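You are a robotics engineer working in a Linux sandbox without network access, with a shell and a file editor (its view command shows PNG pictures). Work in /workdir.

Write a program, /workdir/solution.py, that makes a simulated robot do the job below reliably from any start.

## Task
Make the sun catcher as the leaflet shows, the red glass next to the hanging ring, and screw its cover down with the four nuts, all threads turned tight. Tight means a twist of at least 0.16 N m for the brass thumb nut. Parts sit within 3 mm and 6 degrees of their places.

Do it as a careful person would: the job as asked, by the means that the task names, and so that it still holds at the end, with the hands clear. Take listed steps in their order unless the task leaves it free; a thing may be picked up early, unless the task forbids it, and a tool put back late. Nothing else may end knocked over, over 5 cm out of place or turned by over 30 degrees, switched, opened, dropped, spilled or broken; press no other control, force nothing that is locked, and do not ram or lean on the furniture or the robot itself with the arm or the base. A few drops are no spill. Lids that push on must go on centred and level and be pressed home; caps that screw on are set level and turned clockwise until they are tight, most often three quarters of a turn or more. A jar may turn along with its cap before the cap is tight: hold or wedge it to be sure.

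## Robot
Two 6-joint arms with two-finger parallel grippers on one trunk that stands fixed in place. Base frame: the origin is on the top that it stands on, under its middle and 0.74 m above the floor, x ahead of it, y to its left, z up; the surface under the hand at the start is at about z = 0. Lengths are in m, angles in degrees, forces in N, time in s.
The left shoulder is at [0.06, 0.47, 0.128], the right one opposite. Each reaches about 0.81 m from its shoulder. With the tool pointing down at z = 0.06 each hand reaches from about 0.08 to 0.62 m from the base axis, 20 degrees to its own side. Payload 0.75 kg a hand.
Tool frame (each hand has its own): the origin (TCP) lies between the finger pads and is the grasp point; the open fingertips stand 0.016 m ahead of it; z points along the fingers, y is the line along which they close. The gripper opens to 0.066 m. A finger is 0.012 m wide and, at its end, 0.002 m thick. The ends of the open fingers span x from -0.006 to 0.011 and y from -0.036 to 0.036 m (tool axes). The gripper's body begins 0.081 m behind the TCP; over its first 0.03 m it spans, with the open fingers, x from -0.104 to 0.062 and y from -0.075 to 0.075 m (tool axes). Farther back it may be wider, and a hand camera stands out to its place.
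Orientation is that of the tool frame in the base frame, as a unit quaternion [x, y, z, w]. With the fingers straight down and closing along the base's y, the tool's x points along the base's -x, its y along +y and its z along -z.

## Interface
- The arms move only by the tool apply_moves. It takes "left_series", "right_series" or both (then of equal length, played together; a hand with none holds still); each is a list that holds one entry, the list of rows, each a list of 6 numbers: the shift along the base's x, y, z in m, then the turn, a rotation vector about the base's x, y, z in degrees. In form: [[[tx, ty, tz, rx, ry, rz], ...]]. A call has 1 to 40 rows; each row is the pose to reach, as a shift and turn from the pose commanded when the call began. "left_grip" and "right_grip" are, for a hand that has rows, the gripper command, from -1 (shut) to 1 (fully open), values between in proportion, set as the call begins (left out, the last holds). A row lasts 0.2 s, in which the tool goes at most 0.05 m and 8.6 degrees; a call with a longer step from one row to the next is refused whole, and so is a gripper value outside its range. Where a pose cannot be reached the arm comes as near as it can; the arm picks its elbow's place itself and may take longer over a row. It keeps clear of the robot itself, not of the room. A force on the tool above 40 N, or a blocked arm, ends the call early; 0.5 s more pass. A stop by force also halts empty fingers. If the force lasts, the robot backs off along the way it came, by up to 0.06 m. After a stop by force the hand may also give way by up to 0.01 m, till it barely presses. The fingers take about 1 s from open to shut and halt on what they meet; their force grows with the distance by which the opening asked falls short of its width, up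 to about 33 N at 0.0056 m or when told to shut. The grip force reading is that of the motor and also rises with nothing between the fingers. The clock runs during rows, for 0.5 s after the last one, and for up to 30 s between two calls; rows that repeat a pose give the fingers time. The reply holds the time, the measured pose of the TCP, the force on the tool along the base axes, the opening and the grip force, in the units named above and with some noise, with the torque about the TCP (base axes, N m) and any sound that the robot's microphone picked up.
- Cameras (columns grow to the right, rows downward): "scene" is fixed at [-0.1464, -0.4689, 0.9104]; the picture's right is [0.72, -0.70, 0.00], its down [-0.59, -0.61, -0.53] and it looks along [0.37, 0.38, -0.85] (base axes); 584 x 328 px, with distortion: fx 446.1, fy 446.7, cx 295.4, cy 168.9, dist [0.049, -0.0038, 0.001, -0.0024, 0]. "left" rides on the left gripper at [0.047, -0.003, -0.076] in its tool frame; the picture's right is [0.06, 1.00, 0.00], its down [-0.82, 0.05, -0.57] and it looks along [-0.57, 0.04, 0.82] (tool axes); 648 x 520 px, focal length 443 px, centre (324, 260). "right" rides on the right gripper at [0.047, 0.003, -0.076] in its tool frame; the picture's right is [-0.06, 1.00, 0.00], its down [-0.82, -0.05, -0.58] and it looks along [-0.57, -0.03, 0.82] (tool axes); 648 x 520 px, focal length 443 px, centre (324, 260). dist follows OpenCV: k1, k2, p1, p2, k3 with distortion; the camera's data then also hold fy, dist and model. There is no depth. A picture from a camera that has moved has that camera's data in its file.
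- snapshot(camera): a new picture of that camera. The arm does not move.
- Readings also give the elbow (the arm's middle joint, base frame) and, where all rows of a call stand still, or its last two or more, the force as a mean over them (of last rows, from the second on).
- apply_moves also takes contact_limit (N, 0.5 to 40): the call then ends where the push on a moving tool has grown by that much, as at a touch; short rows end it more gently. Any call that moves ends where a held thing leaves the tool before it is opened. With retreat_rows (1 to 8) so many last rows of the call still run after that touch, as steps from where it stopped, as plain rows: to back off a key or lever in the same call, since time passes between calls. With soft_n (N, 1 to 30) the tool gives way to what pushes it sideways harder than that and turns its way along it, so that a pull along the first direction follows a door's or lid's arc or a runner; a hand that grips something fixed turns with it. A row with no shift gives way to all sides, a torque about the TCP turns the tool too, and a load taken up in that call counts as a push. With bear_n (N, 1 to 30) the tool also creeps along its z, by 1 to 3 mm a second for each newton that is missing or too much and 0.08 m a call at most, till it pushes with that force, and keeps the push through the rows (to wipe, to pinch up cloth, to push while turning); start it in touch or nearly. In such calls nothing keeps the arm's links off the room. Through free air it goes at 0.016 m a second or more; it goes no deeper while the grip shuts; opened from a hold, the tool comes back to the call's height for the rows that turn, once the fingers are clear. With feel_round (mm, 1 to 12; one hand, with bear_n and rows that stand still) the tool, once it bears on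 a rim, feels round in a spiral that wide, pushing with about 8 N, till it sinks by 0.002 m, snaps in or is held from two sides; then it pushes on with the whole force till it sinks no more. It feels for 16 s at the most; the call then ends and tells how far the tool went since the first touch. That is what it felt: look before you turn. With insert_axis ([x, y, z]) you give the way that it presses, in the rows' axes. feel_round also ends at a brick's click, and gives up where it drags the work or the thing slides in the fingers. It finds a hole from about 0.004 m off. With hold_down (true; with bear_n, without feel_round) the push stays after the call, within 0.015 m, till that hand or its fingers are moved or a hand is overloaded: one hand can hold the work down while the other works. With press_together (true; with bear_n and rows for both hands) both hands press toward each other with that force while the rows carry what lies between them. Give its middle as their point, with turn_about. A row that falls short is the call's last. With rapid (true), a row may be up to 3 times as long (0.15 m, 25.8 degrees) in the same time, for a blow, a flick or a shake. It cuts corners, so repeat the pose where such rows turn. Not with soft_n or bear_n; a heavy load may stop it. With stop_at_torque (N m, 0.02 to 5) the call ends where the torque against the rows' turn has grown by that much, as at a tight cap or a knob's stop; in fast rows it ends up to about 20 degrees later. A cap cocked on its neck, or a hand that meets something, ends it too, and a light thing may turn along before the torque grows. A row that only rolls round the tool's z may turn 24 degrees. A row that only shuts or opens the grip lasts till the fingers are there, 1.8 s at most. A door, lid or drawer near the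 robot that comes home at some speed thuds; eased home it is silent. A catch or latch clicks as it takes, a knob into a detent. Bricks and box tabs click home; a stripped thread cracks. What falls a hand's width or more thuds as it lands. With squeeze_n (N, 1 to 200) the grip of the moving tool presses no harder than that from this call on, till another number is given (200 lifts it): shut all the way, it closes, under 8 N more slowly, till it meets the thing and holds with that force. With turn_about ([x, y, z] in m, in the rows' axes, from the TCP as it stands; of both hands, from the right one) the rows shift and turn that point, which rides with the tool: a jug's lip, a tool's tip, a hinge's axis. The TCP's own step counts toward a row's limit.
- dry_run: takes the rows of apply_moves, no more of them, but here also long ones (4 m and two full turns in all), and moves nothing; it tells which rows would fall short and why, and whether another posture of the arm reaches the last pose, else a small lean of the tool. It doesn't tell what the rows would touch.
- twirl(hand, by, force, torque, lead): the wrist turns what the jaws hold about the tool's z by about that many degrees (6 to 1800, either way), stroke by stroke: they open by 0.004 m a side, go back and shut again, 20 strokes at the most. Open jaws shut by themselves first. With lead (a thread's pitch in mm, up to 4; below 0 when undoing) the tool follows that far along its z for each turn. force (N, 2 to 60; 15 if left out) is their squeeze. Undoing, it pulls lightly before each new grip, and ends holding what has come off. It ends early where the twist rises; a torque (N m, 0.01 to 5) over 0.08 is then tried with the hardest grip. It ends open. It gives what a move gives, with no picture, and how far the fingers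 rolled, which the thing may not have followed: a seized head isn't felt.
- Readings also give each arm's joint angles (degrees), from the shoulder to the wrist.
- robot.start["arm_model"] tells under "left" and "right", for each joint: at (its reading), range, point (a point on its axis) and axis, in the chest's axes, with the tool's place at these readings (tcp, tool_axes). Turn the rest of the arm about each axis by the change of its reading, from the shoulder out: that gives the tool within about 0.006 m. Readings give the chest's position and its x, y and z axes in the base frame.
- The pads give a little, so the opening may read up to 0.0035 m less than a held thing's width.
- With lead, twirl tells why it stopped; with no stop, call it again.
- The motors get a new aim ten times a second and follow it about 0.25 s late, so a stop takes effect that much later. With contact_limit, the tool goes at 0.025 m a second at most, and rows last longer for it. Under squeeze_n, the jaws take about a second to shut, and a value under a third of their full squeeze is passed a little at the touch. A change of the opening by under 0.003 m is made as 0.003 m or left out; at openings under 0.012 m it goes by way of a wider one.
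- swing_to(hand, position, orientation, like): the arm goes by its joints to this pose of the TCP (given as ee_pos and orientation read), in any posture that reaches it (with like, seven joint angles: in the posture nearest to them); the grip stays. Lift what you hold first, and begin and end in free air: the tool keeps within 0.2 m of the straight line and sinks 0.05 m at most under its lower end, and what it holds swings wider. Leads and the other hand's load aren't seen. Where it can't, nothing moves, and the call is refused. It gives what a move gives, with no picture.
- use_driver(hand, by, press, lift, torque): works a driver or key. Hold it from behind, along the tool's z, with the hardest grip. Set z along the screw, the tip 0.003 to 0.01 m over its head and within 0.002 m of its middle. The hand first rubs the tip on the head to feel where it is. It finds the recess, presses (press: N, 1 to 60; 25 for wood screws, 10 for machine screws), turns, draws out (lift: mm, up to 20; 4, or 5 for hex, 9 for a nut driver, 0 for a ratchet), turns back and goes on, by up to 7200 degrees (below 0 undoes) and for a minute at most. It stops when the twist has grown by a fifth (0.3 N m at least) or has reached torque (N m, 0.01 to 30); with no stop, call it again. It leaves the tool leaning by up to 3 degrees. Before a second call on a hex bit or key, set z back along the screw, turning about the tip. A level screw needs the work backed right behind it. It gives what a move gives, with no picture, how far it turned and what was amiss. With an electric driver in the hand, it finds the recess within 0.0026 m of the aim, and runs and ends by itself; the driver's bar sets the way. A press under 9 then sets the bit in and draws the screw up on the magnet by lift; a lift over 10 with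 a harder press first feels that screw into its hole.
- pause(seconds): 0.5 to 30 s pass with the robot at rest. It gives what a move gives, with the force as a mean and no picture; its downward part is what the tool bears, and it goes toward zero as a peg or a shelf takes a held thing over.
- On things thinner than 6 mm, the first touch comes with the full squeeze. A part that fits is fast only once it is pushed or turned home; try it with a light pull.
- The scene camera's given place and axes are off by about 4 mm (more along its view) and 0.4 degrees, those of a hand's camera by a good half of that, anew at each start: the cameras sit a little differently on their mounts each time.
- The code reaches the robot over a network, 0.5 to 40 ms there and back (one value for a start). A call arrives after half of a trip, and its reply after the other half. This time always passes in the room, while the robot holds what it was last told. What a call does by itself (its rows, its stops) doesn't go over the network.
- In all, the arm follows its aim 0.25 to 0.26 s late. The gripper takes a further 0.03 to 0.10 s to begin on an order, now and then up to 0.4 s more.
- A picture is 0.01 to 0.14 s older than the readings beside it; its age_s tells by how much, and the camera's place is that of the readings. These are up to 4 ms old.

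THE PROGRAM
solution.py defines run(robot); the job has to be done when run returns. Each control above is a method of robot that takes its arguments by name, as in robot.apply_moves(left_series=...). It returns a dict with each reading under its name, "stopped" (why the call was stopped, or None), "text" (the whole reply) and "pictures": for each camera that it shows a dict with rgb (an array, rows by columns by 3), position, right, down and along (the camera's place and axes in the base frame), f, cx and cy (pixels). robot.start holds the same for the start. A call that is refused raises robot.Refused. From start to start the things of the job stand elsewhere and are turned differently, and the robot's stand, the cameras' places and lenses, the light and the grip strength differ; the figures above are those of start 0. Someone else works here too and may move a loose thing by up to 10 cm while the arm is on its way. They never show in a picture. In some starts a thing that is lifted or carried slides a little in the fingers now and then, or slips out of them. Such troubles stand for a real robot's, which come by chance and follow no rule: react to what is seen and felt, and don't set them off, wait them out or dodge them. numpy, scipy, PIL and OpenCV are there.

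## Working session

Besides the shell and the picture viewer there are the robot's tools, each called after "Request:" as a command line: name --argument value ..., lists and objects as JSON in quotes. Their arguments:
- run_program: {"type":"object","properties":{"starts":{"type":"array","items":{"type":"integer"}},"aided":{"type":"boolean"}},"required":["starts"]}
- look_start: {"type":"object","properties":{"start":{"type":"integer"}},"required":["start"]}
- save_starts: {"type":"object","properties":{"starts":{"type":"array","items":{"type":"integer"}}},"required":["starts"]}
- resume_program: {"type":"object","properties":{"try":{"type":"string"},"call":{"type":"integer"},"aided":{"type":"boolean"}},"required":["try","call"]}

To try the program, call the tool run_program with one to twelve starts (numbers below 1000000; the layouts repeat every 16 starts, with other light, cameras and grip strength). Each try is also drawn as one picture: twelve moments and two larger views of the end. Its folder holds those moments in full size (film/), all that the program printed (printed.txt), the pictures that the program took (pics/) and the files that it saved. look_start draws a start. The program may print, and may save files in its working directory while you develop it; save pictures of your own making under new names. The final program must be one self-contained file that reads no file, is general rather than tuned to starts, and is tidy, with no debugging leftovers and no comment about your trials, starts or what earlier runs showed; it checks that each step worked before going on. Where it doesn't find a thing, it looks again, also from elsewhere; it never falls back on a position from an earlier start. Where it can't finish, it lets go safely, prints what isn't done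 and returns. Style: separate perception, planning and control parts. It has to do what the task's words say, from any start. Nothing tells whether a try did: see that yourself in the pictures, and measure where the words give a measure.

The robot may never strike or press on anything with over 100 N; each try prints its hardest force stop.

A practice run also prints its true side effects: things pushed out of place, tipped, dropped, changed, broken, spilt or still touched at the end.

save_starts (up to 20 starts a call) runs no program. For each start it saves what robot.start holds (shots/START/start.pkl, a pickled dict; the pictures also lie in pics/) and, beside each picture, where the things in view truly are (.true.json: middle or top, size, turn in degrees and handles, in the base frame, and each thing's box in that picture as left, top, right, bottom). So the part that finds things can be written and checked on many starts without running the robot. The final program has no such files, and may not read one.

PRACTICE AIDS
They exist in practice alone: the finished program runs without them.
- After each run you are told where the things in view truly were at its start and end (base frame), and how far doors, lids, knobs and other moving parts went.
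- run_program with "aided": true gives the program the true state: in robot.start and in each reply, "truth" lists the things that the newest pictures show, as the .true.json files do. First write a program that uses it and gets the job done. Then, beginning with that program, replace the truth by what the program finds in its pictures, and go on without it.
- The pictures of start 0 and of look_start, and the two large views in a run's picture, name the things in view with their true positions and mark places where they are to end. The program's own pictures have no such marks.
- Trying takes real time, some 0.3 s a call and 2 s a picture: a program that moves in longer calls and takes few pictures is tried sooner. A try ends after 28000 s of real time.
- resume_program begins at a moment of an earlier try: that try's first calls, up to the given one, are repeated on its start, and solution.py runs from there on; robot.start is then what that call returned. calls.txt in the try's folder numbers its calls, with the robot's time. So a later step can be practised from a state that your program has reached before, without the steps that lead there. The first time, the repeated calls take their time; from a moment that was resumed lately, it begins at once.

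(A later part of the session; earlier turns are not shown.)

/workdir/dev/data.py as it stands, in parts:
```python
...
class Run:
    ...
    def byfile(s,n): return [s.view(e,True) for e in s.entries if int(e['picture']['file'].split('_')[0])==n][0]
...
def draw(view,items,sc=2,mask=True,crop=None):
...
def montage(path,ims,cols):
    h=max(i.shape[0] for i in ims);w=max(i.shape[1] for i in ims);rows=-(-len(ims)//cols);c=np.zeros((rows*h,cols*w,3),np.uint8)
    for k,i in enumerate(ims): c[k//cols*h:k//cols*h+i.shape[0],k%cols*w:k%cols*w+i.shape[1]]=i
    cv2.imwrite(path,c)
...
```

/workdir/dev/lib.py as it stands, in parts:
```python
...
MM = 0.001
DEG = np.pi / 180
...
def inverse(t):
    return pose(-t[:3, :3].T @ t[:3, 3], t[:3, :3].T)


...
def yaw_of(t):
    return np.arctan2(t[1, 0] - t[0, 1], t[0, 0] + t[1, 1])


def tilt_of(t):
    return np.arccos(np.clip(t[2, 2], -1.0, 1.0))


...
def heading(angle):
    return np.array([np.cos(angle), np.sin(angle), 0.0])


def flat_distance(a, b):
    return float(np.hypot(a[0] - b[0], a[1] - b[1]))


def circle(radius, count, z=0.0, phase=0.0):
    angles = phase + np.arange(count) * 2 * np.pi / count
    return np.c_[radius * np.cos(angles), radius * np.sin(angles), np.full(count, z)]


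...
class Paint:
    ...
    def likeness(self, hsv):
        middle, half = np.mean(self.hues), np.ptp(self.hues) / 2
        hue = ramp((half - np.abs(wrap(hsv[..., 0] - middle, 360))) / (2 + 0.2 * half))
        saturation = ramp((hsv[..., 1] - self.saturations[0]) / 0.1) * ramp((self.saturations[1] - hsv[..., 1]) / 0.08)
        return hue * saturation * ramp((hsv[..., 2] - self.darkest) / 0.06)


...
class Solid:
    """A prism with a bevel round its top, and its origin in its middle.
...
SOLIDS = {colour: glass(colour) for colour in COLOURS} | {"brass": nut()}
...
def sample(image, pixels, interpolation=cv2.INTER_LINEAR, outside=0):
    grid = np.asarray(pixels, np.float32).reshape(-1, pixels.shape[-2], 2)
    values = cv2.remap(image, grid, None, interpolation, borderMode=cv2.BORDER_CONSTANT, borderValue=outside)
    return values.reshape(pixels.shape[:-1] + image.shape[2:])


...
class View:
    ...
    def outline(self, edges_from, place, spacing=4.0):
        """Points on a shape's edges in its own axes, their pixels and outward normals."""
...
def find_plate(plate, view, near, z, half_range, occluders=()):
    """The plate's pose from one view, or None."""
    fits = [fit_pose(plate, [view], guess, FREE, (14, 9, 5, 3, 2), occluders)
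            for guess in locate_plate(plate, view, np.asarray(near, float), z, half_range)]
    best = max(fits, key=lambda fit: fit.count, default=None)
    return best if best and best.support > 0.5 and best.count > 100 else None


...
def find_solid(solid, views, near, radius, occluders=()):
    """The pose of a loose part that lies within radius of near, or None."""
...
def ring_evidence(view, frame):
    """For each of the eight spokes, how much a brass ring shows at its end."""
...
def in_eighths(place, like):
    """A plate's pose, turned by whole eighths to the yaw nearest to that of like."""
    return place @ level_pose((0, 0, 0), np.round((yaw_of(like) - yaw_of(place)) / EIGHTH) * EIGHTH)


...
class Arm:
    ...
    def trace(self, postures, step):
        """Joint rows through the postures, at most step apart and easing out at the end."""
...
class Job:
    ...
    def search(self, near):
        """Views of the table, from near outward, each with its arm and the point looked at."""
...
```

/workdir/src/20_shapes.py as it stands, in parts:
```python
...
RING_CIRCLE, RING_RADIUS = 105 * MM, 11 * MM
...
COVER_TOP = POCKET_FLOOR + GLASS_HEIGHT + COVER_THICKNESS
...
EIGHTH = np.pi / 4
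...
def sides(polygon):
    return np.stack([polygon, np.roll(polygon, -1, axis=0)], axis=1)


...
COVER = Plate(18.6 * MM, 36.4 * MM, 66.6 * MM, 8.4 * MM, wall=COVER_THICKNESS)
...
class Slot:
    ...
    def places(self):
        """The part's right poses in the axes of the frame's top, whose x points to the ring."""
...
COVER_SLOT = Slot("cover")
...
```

View /workdir/dev/a.png

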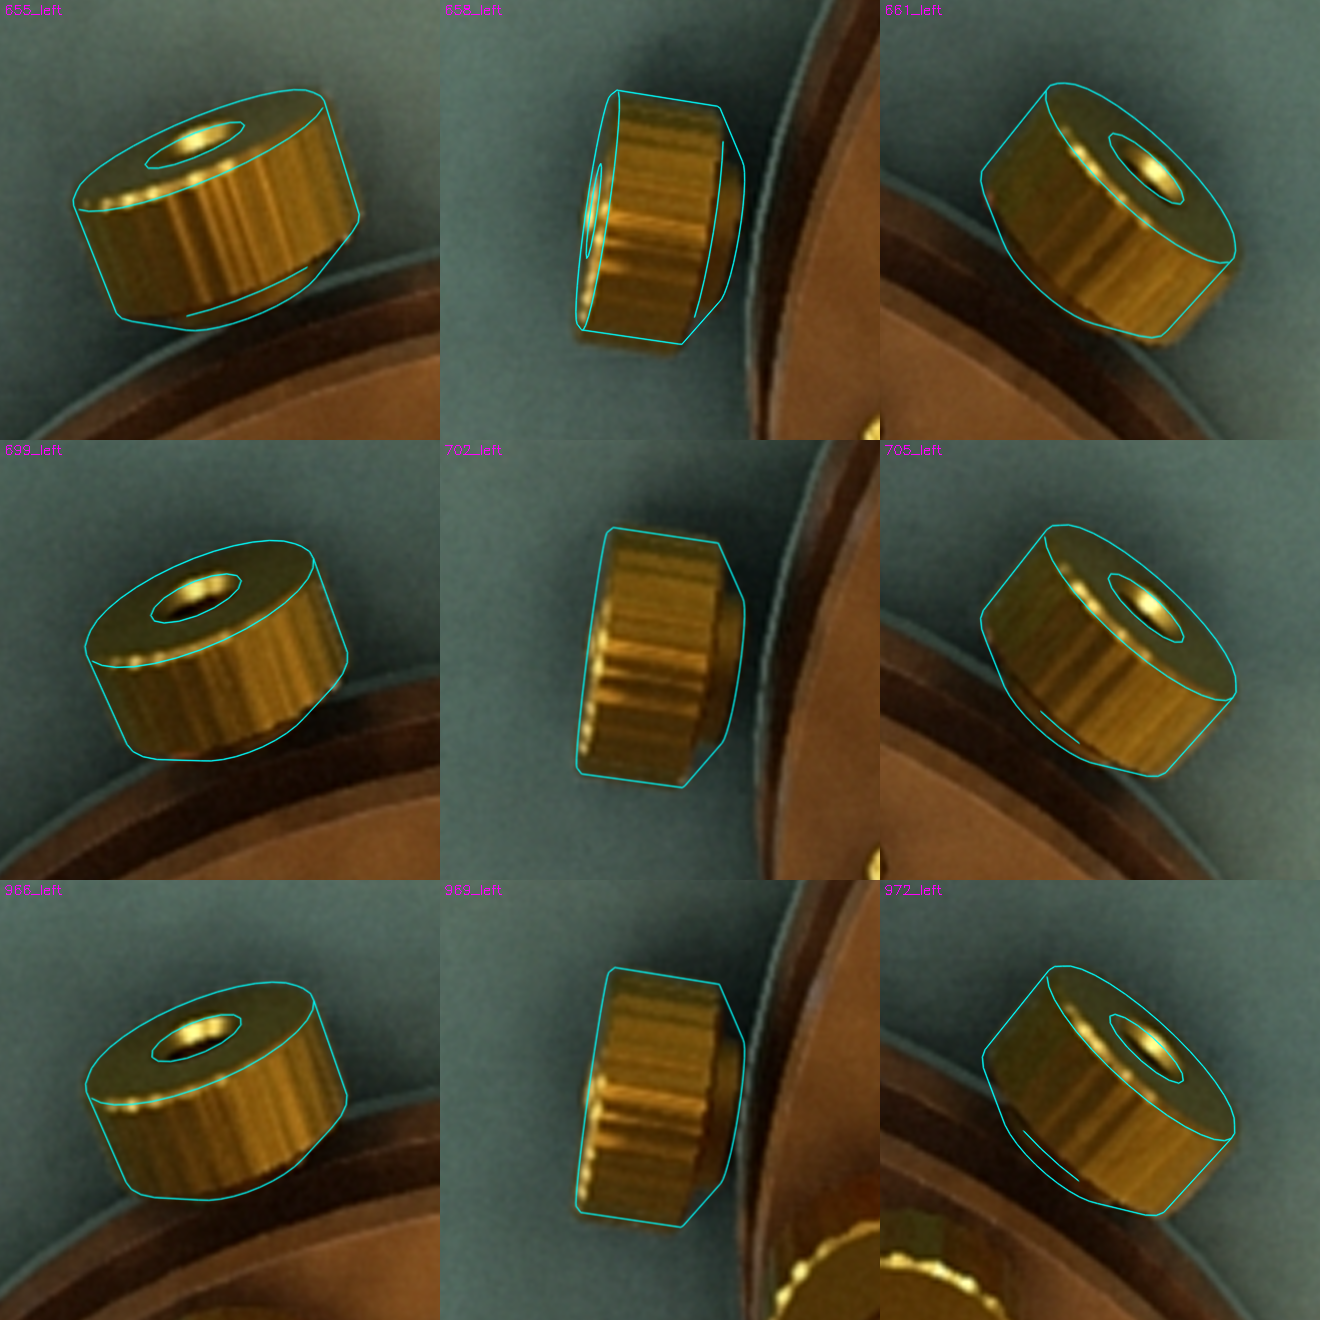

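```bash
cd /workdir && cat > dev/rim1.py <<'E'
import sys;sys.path.insert(0,'/workdir/dev')
from data import *
import re,os
C=[]
for name in sorted(os.listdir('/workdir/runs')):
    if name[:3] not in('023','024','025') or not os.path.exists(f'/workdir/runs/{name}/trace.txt'): continue
    kind=None;r=None
    for l in open(f'/workdir/runs/{name}/trace.txt'):
        m=re.search(r' examine . (\w+) \((.*)\)',l)
        if m: kind=m[1]
        m=re.search(r'find_solid ((?:#\d+ )+)-> fit\(\[(\S+) (\S+) (\S+) y\S+ t(\d+)\] s(\S+)',l)
        if m and kind=='brass':
            r=r or Run(name);fs=[int(x[1:]) for x in m[1].split()];p=np.array(m.groups()[1:4],float)*MM
            e=[e for e in r.entries if int(e['picture']['file'].split('_')[0])==fs[-1]][0]
            N=[t for t in e['truth'] or [] if 'nut' in t['name'] and flat_distance(t['centre'],p)<.014]
            C.append((name,fs,p,int(m[5]),float(m[6]),N[0]['tilt'] if N else None))
pickle.dump(C,open('/workdir/dev/nutcases.pkl','wb'))
for c in C:
    if c[5] is None or c[5]>20 or c[4]<.76 or c[3]>20: print(c[0],c[1],(c[2]*1e3).round(),c[3:],)
print(len(C))
E
python dev/rim1.py
```

```text
023_start8 [156, 159] [ 89. 308.  12.] (96, 0.54, 0)
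024_start1 [151, 154] [225.  52.  10.] (90, 0.79, 90)
024_start1 [151, 154, 158] [225.  52.  11.] (89, 0.77, 90)
024_start1 [163, 166] [224.  52.  10.] (89, 0.78, 90)
024_start1 [163, 166, 169] [225.  52.  11.] (89, 0.74, 90)
024_start1 [174, 177] [224.  52.  10.] (89, 0.76, 90)
024_start1 [174, 177, 181] [225.  52.  11.] (89, 0.75, 90)
024_start1 [185, 188] [224.  52.  10.] (89, 0.77, 90)
024_start1 [185, 188, 192] [225.  52.  11.] (89, 0.75, 90)
024_start12 [156, 159] [194.  87.  10.] (85, 0.66, 90)
024_start12 [156, 159, 163] [195.  89.  11.] (90, 0.83, 90)
024_start12 [184, 188] [188. -11.   5.] (2, 0.86, 180)
024_start12 [191, 194] [188. -11.   5.] (2, 0.87, 180)
024_start12 [215, 218] [439. 126.  10.] (89, 0.83, 90)
024_start12 [215, 218, 222] [439. 126.  11.] (89, 0.88, 90)
024_start12 [226, 230] [439. 126.  10.] (90, 0.88, 90)
024_start12 [234, 237] [438. 124.  12.] (89, 0.65, 90)
024_start12 [234, 237, 241] [439. 126.  11.] (89, 0.88, 90)
024_start14 [158, 161] [370. 103.  15.] (87, 0.63, 90)
024_start14 [158, 161, 165] [370. 102.  14.] (92, 0.86, 90)
024_start14 [170, 173] [370. 102.  13.] (91, 0.78, 90)
024_start14 [170, 173, 176] [370. 102.  13.] (91, 0.85, 90)
024_start14 [181, 184] [370. 102.  15.] (92, 0.87, 90)
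024_start14 [181, 184, 188] [370. 102.  13.] (91, 0.74, 90)
024_start14 [191, 194] [319. 204.  17.] (94, 0.47, None)
024_start14 [191, 194, 198] [316. 201.  22.] (96, 0.37, None)
024_start14 [201, 204] [360. 201.  13.] (97, 0.5, None)
024_start14 [201, 204, 208] [357. 205.  23.] (100, 0.37, None)
024_start14 [211, 214] [314. 288.  12.] (97, 0.52, None)
024_start14 [211, 214, 218] [310. 290.  20.] (99, 0.39, None)
024_start14 [245, 248] [149. 105.  11.] (91, 0.89, 90)
024_start14 [252, 256] [150. 105.  11.] (90, 0.88, 90)
024_start2 [176, 179] [154.  84.  14.] (91, 0.86, 90)
024_start2 [176, 179, 182] [154.  84.  12.] (90, 0.79, 90)
024_start2 [203, 207] [188. 121.   5.] (2, 0.86, None)
024_start2 [210, 213] [188. 121.   6.] (2, 0.85, None)
024_start2 [235, 239] [402. 125.   9.] (89, 0.8, 90)
024_start2 [235, 239, 242] [402. 125.  10.] (89, 0.86, 90)
024_start2 [246, 250] [401. 123.  12.] (86, 0.6, 90)
024_start2 [246, 250, 253] [402. 124.  10.] (89, 0.87, 90)
024_start2 [257, 260] [401. 123.  11.] (87, 0.64, 90)
024_start2 [257, 260, 264] [402. 124.  10.] (89, 0.86, 90)
025_start10 [472, 475] [394. 203.  11.] (96, 0.64, None)
025_start10 [472, 475, 478] [390. 203.  10.] (95, 0.55, None)
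025_start10 [824, 827] [234. 358.  11.] (41, 0.86, 42)
025_start10 [1195, 1198] [ 280. -218.   13.] (23, 0.69, None)
025_start10 [1195, 1198, 1201] [ 280. -218.   12.] (19, 0.63, None)
025_start10 [1211, 1214] [ 279. -218.   14.] (30, 0.61, None)
025_start10 [1211, 1214, 1217] [ 280. -217.   12.] (31, 0.63, None)
025_start10 [1231, 1234] [ 282. -215.   12.] (40, 0.57, None)
025_start10 [1231, 1234, 1237] [ 282. -215.   13.] (25, 0.56, None)
025_start12 [525, 528] [401. 213.   9.] (95, 0.62, None)
025_start12 [525, 528, 531] [401. 213.   9.] (95, 0.62, None)
025_start15 [655, 658] [209.  77.   8.] (90, 0.61, 90)
025_start15 [655, 658, 661] [209.  78.   9.] (89, 0.62, 90)
025_start15 [664, 667] [298.  94.  21.] (98, 0.37, None)
025_start15 [676, 680] [231.  72.  18.] (99, 0.39, None)
025_start15 [699, 702] [209.  79.  11.] (92, 0.72, 90)
025_start15 [699, 702, 705] [209.  78.  10.] (89, 0.66, 90)
025_start15 [714, 718] [245.  33.  16.] (103, 0.32, None)
025_start15 [727, 730] [207.  37.  31.] (5, 0.14, None)
025_start15 [733, 736] [339. 188.   8.] (95, 0.58, None)
025_start15 [733, 736, 739] [339. 188.   8.] (95, 0.58, None)
025_start15 [752, 755] [286.  -3.  25.] (21, 0.21, None)
025_start15 [765, 768] [316. 196.  12.] (94, 0.48, None)
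025_start15 [765, 768, 771] [347. 179. -27.] (97, 0.39, None)
025_start15 [774, 777] [363.  44.  13.] (91, 0.37, None)
025_start15 [790, 793] [380. 288.  52.] (97, 0.32, None)
025_start15 [966, 969] [209.  79.  12.] (92, 0.76, 90)
025_start15 [966, 969, 972] [209.  78.  10.] (89, 0.7, 90)
025_start15 [1087, 1090] [222.  83. -21.] (94, 0.56, 90)
025_start15 [1087, 1090, 1093] [212.  73.  12.] (95, 0.4, 90)
025_start15 [1173, 1176] [209.  79.  12.] (92, 0.87, 90)
025_start15 [1173, 1176, 1179] [209.  79.  11.] (91, 0.74, 90)
025_start15 [1202, 1205] [151.  49.  10.] (90, 0.77, 90)
025_start15 [1202, 1205, 1208] [151.  49.  10.] (89, 0.78, 90)
025_start16 [561, 564] [317. 218.   8.] (95, 0.7, None)
025_start16 [561, 564, 567] [317. 218.   8.] (95, 0.7, None)
025_start16 [777, 781] [342. 304.  13.] (95, 0.62, None)
025_start16 [777, 781, 784] [331. 304.  10.] (94, 0.55, None)
025_start16 [787, 790] [149. 376.   9.] (24, 0.89, 24)
025_start19 [550, 553] [328. 213.   9.] (96, 0.58, None)
025_start19 [550, 553, 556] [319. 213.   9.] (96, 0.52, None)
025_start20 [520, 523] [383. 244.  10.] (94, 0.61, None)
025_start20 [520, 523, 527] [383. 244.  10.] (94, 0.61, None)
025_start21 [818, 821] [391. 216.   9.] (94, 0.54, None)
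025_start21 [818, 821, 824] [391. 216.   9.] (94, 0.54, None)
025_start21 [833, 836] [399. 306.  10.] (94, 0.54, None)
025_start21 [833, 836, 839] [399. 306.  10.] (94, 0.54, None)
025_start29 [690, 693] [384. 298.   7.] (95, 0.57, None)
025_start29 [690, 693, 696] [384. 298.   7.] (95, 0.57, None)
025_start8 [488, 491] [404. 203.   9.] (95, 0.53, None)
025_start8 [488, 491, 494] [398. 203.   9.] (95, 0.5, None)
025_start8 [683, 686] [ 90. 308.  12.] (95, 0.53, 0)
250
```

```bash
cd /workdir && cat > dev/rim2.py <<'E'
import sys;sys.path.insert(0,'/workdir/dev')
from data import *
import lib
C=pickle.load(open('/workdir/dev/nutcases.pkl','rb'));runs={}
class Nut(Solid):
    def silhouette(s,eye):
        e=Solid.silhouette(s,eye);r=np.linalg.norm(e[...,:2],axis=2)
        return e[np.abs(r[:,0]-r[:,1])<2*MM]
import copy
B=SOLIDS['brass'];N=copy.copy(B);N.__class__=Nut
part=int(sys.argv[1])
C=[c for c in C if len(c[1])==3 and (c[3]>20 or c[5] is None)]
for c in C[part::2]:
    if c[0] not in runs: runs={c[0]:Run(c[0])}
    r=runs[c[0]];vs=[r.byfile(n) for n in c[1]];o=[]
    for S in(B,N):
        f=find_solid(S,vs,c[2],.03)
        if f is None: o.append('None');continue
        maps=[S.paint.likeness(v.hsv).astype(np.float32) for v in vs]
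        k=[]
        for v,m in zip(vs,maps):
            _,px,nm=v.outline(S.silhouette,f.place,6.0);k.append((sample(m,(px+7*nm)[None])>.5).mean())
        o.append('%s t%.0f s%.2f out %s'%(np.round(f.position*1e3),tilt_of(f.place)/DEG,f.support,np.round(k,2)))
    print(c[0],c[1][0],c[5],' | '.join(o),flush=True)
E
python dev/rim2.py 0 > /tmp/r0.txt & python dev/rim2.py 1 > /tmp/r1.txt; wait; cat /tmp/r0.txt /tmp/r1.txt | sort -k3,3 -k1,1
```

```text
024_start1 151 90 [225.  52.  11.] t89 s0.78 out [0. 0. 0.] | [225.  52.  11.] t89 s0.78 out [0. 0. 0.]
024_start1 163 90 [225.  52.  11.] t89 s0.76 out [0. 0. 0.] | [225.  52.  11.] t89 s0.77 out [0. 0. 0.]
024_start1 174 90 [225.  52.  11.] t89 s0.75 out [0. 0. 0.] | [225.  52.  11.] t89 s0.77 out [0. 0. 0.]
024_start1 185 90 [225.  52.  11.] t89 s0.74 out [0. 0. 0.] | [225.  52.  11.] t89 s0.78 out [0. 0. 0.]
024_start12 156 90 [195.  89.  11.] t90 s0.82 out [0. 0. 0.] | [195.  89.  11.] t90 s0.84 out [0. 0. 0.]
024_start12 215 90 [439. 126.  11.] t89 s0.87 out [0. 0. 0.] | [439. 126.  12.] t89 s0.89 out [0. 0. 0.]
024_start12 234 90 [439. 126.  11.] t89 s0.87 out [0. 0. 0.] | [439. 126.  11.] t89 s0.88 out [0. 0. 0.]
024_start14 158 90 [370. 102.  14.] t91 s0.84 out [0. 0. 0.] | [370. 102.  13.] t92 s0.88 out [0. 0. 0.]
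024_start14 170 90 [370. 102.  13.] t91 s0.86 out [0. 0. 0.] | [370. 102.  13.] t91 s0.89 out [0. 0. 0.]
024_start14 181 90 [370. 102.  13.] t91 s0.79 out [0. 0. 0.] | [370. 102.  14.] t91 s0.87 out [0. 0. 0.]
024_start2 176 90 [154.  84.  13.] t91 s0.79 out [0. 0. 0.] | [154.  84.  12.] t89 s0.80 out [0. 0. 0.]
024_start2 235 90 [402. 125.  10.] t90 s0.88 out [0. 0. 0.] | [402. 125.  10.] t89 s0.89 out [0. 0. 0.]
024_start2 246 90 [402. 124.  10.] t89 s0.86 out [0. 0. 0.] | [402. 124.  11.] t89 s0.90 out [0. 0. 0.]
024_start2 257 90 [402. 125.  10.] t89 s0.86 out [0. 0. 0.] | [402. 125.  10.] t89 s0.89 out [0. 0. 0.]
025_start15 1087 90 [212.  73.  12.] t95 s0.40 out [0.71 0.44 0.81] | [212.  73.  13.] t4 s0.32 out [0.4  0.33 0.44]
025_start15 1173 90 [209.  79.  11.] t91 s0.77 out [0.03 0.   0.03] | [209.  79.  11.] t91 s0.79 out [0.04 0.   0.04]
025_start15 1202 90 [151.  49.  10.] t89 s0.79 out [0. 0. 0.] | [151.  49.  11.] t89 s0.80 out [0. 0. 0.]
025_start15 655 90 [209.  78.   9.] t90 s0.62 out [0. 0. 0.] | [209.  78.  10.] t90 s0.64 out [0.03 0.   0.  ]
025_start15 699 90 [209.  78.  10.] t89 s0.65 out [0.   0.   0.03] | [209.  79.  11.] t89 s0.67 out [0. 0. 0.]
025_start15 966 90 [209.  78.  11.] t90 s0.72 out [0.   0.   0.03] | [209.  78.  11.] t90 s0.71 out [0. 0. 0.]
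024_start14 191 None [316. 202.  28.] t89 s0.32 out [0.03 0.09 0.26] | [316. 202.  28.] t89 s0.37 out [0.03 0.1  0.1 ]
024_start14 201 None [356. 205.  27.] t100 s0.34 out [0.11 0.08 0.03] | [356. 204.  28.] t94 s0.48 out [0.09 0.14 0.24]
024_start14 211 None [310. 292.  22.] t105 s0.46 out [0.12 0.14 0.18] | [310. 291.  22.] t102 s0.47 out [0.14 0.03 0.18]
025_start10 1195 None [ 280. -218.   12.] t19 s0.63 out [0.09 0.   0.06] | [ 280. -218.   12.] t19 s0.63 out [0.09 0.   0.06]
025_start10 1211 None [ 280. -218.   12.] t20 s0.64 out [0.06 0.   0.08] | [ 280. -218.   12.] t20 s0.64 out [0.06 0.   0.08]
025_start10 1231 None [ 282. -215.   12.] t31 s0.57 out [0.11 0.   0.06] | [ 282. -215.   12.] t31 s0.57 out [0.11 0.   0.06]
025_start10 472 None [384. 207.  11.] t94 s0.53 out [0.22 0.21 0.16] | [385. 205.  11.] t84 s0.55 out [0.26 0.26 0.19]
025_start12 525 None [401. 213.   9.] t95 s0.64 out [0.19 0.19 0.17] | [401. 213.   9.] t95 s0.61 out [0.22 0.26 0.19]
025_start15 733 None [339. 188.   7.] t95 s0.58 out [0.   0.1  0.07] | [339. 188.   8.] t95 s0.59 out [0.04 0.11 0.08]
025_start15 765 None [321. 194.   7.] t88 s0.49 out [0.07 0.03 0.1 ] | [315. 196.  10.] t95 s0.51 out [0.15 0.   0.14]
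025_start16 561 None [317. 218.   9.] t95 s0.67 out [0.24 0.16 0.32] | [317. 219.   8.] t95 s0.65 out [0.32 0.15 0.33]
025_start16 777 None [342. 304.  13.] t95 s0.61 out [0.21 0.2  0.19] | [336. 304.  12.] t95 s0.63 out [0.17 0.19 0.26]
025_start19 550 None None | None
025_start20 520 None [383. 244.   9.] t95 s0.61 out [0.12 0.18 0.23] | [384. 244.  10.] t95 s0.58 out [0.21 0.18 0.26]
025_start21 818 None [391. 216.   9.] t94 s0.54 out [0.27 0.19 0.22] | [388. 216.   9.] t95 s0.55 out [0.36 0.18 0.25]
025_start21 833 None [398. 306.   9.] t94 s0.53 out [0.21 0.22 0.19] | [396. 308.   5.] t85 s0.31 out [0.22 0.24 0.23]
025_start29 690 None [387. 298.   6.] t95 s0.56 out [0.28 0.23 0.19] | [391. 298.   6.] t95 s0.56 out [0.23 0.27 0.23]
025_start8 488 None [396. 203.   8.] t95 s0.48 out [0.26 0.29 0.22] | [392. 207.   8.] t94 s0.54 out [0.37 0.36 0.19]
```

```bash
cd /workdir && awk '$1>=985 && $1<=1135' runs/025_start10/trace.txt | cut -c1-200 | grep -v "settle\|dry run" | head -90
```

```text
 985 1454.2    refit #1047 -> <0.7 -0.1 -2.9|1.2 -0.5 0.1> s0.79 v1.00 
 989 1457.9    grip L 0.000 -> 21.8 
 989 1457.9    grip_nut  -> h 0.1 exp 1.8 frame [334 8 13 y-110 t0] 
 992 1461.3    twists 0.23 0.29 0.30 True ver [334  12  24] y-109 t0 nut [259 -23  34] y146 t0 nut [408  48  33] y90 t0 nut [298  87  33] y109 t0 nut [369 -63  33] y92 t0
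 993 1462.8    grip L 0.041 -> 41.3 
 994 1464.1  = True 
 994 1464.1  DONE brass2 state 994 [334 8 13 y-110 t0]
 994 1464.1  tighten brass1
 999 1470.5    track #1061 False <0.0 0.0 0.0|0.0 0.0 0.0>
 999 1470.5    refit #1061 -> <3.0 -3.2 4.6|0.3 0.2 0.2> s0.07 v1.00 
 999 1470.5    find_frame (334 8 13)
1002 1473.4      find_plate #1064 -> fit([308 1 27 y2 t0] s0.93 v0.94 n532) 
1005 1475.7      find_plate #1067 -> fit([308 1 27 y2 t0] s0.93 v0.77 n636) 
1008 1479.2      find_plate #1070 -> fit([308 1 27 y3 t0] s0.92 v0.74 n619) 
1011 1484.4      find_plate #1073 -> fit([308 1 26 y2 t0] s0.92 v0.74 n625) 
1015 1492.0      find_plate #1078 -> fit([309 1 27 y2 t0] s0.92 v0.76 n627) 
1018 1497.1      find_plate #1081 -> fit([308 1 27 y2 t0] s0.96 v0.65 n462) 
1021 1499.3      find_plate #1084 -> fit([308 1 27 y2 t0] s0.93 v0.76 n632) 
1024 1502.8      find_plate #1087 -> fit([308 1 27 y2 t0] s0.93 v0.75 n633) 
1027 1508.0      find_plate #1090 -> fit([308 1 27 y2 t0] s0.93 v0.76 n632) 
1027 1508.0    confirm brass1 None
1030 1511.3      refit #1093 -> <2.0 -3.2 -1.3|0.4 0.2 0.1> s0.10 v1.00 
1030 1511.3      sits #1093 brass1 -> False 
1033 1514.7      refit #1096 -> <-3.3 2.6 1.7|-0.6 -0.2 0.1> s0.12 v1.00 
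1033 1514.7      sits #1096 brass1 -> False 
1036 1519.9      refit #1099 -> <0.5 1.0 5.7|0.4 0.4 0.0> s0.15 v1.00 
1036 1519.9      sits #1099 brass1 -> False 
1036 1519.9    = False 
1036 1519.9    start_nut brass1
1036 1519.9      seek brass1
1036 1519.9        examine L brass (247 56 33)
1042 1526.7          find_solid #1102 #1105 -> None 
1042 1526.7        examine R brass (306 -102 12)
1050 1536.9          find_solid #1110 #1113 -> fit([310 -78 34 y-17 t2] s0.89 v1.00 n177) 
1050 1536.9          track #1110 True <0.3 3.8 0.0|0.1 0.2 -1.3>
1050 1536.9          attitude_of_nut  -> [310 -78 34 y180 t2] 
1050 1536.9        = [310 -78 34 y180 t2] 
1050 1536.9      = R [310 -78 34 y180 t2] 
1050 1536.9      take R brass1 [310 -78 34 y180 t2]
1052 1538.5        grip R 0.033 -> 33.0 
1052 1538.5        grasp R -> w 22 pitch -2 lean 0 room 87 stretch 465 stops 2 
1054 1539.8        refit #1117 -> <-0.2 0.6 0.2|-0.6 0.4 -0.4> s0.85 v1.00 
1058 1543.1        grip R 0.000 -> 21.4 
1059 1544.4        refit #1122 -> <0.1 -0.2 -0.7|2.6 1.3 1.0> s0.86 v0.73 
1059 1544.4      bring R brass1 R
1062 1547.3        refit #1125 -> <0.2 0.0 -0.5|2.0 -0.0 -0.7> s0.90 v0.72 
1062 1547.3        track #1125 False <0.0 0.0 0.0|0.0 0.0 0.0>
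1062 1547.3        find_frame (309 4 12)
1067 1555.5          find_plate #1130 -> None 
1070 1558.1          find_plate #1133 -> None 
1073 1561.2          find_plate #1136 -> None 
1076 1563.7          find_plate #1139 -> None 
1079 1567.4          find_plate #1142 -> None 
1082 1570.0          find_plate #1146 -> fit([385 -208 34 y8 t0] s0.94 v0.92 n398) 
1085 1572.3          find_plate #1149 -> fit([384 -209 34 y8 t0] s0.94 v0.98 n450) 
1088 1575.5          find_plate #1152 -> fit([385 -208 35 y8 t0] s0.95 v0.98 n459) 
1091 1579.1          find_plate #1155 -> fit([385 -208 34 y8 t0] s0.93 v0.98 n450) 
1094 1582.9          find_plate #1158 -> fit([385 -208 34 y8 t0] s0.95 v0.98 n457) 
1097 1588.0          find_plate #1161 -> None 
1100 1593.4          find_plate #1164 -> None 
1103 1598.9          find_plate #1167 -> None 
1106 1602.1          find_plate #1170 -> None 
1109 1608.5          find_plate #1173 -> None 
1112 1613.5          find_plate #1176 -> None 
1115 1616.5          find_plate #1179 -> None 
1115 1616.5        !! find_frame the frame is nowhere to be seen
1115 1616.5      !! bring the frame is nowhere to be seen
1115 1616.5    !! start_nut the frame is nowhere to be seen
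1115 1616.5    recover 
1117 1618.9      grip R 0.008 -> 8.0 
1122 1624.0    start_nut brass1
1122 1624.0      seek brass1
1122 1624.0        examine R brass (310 -188 12)
1128 1629.8          find_solid #1189 #1192 -> None 
1128 1629.8        examine R brass (275 -219 12)
1134 1636.4          refit #1195 #1198 -> <0.0 0.0 0.3|0.3 -0.4 -12.0> s0.69 v1.00 
1134 1636.4          refit #1195 #1198 -> <-0.0 0.0 0.0|-0.3 0.1 22.2> s0.69 v1.00 
1134 1636.4          find_solid #1195 #1198 -> fit([280 -218 13 y7 t23] s0.69 v1.00 n104) 
```

```bash
cd /workdir && cat > dev/ring1.py <<'E'
import sys;sys.path.insert(0,'/workdir/dev')
from data import *
r=Run('025_start10');ims=[];off=COVER_SLOT.places[0]
print([t for t in r.byfile(1064).entry['truth'] if 'frame' in t['name'] or 'cover' in t['name']])
for n,p in [(n,(.308,.001,0)) for n in(1064,1067,1070,1073,1078,1081,1084,1087,1090)]+[(n,(.385,-.208,0)) for n in(1146,1149,1152)]:
    v=r.byfile(n);f=find_plate(COVER,v,p,COVER_TOP,.06);F=in_eighths(f.place,np.eye(4))@inverse(off)
    print(n,round(yaw_of(F)/DEG),ring_evidence(v,F))
    ims.append(draw(v,[(sides(heading(k*EIGHTH)*RING_CIRCLE+circle(9.3*MM,24,-3*MM)),F) for k in range(8)],1))
montage('/workdir/dev/a.png',ims[:9],3)
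E
python dev/ring1.py
```

```text
[{'name': 'round pocket frame', 'centre': [0.3, -0.002, 0.02], 'size': [0.19, 0.211, 0.04], 'yaw': 137.0, 'tilt': 0, 'foot_top_z': [0.0, 0.04]}, {'name': 'fretted cover', 'centre': [0.307, 0.005, 0.024], 'size': [0.19, 0.19, 0.006], 'yaw': -133.0, 'tilt': 0, 'foot_top_z': [0.02, 0.027]}]
1064 2 [ 0.04  0.03  0.    0.    0.13  0.   -0.12 -0.09]
1067 2 [ 0.   -0.01  0.    0.    0.15  0.   -0.35 -0.17]
1070 3 [ 0.02  0.   -0.05  0.    0.    0.   -0.03 -0.03]
1073 2 [ 0.23  0.    0.    0.02 -0.01  0.15 -0.33 -0.02]
1078 2 [-0.05  0.   -0.38 -0.    0.26  0.    0.    0.04]
1081 2 [ 0.22  0.    0.    0.    0.   -0.06  0.   -0.02]
1084 3 [ 0.   -0.01  0.    0.    0.13  0.   -0.32 -0.12]
1087 2 [ 0.02  0.   -0.03  0.    0.    0.   -0.03 -0.03]
1090 2 [ 0.25  0.    0.    0.01 -0.01  0.13 -0.42 -0.01]
1146 8 [-0.    0.   -0.03  0.08  0.    0.   -0.01  0.01]
1149 8 [-0.02  0.    0.14  0.09  0.   -0.   -0.01  0.  ]
1152 8 [-0.02  0.09  0.08  0.03 -0.05  0.02  0.05  0.02]
```

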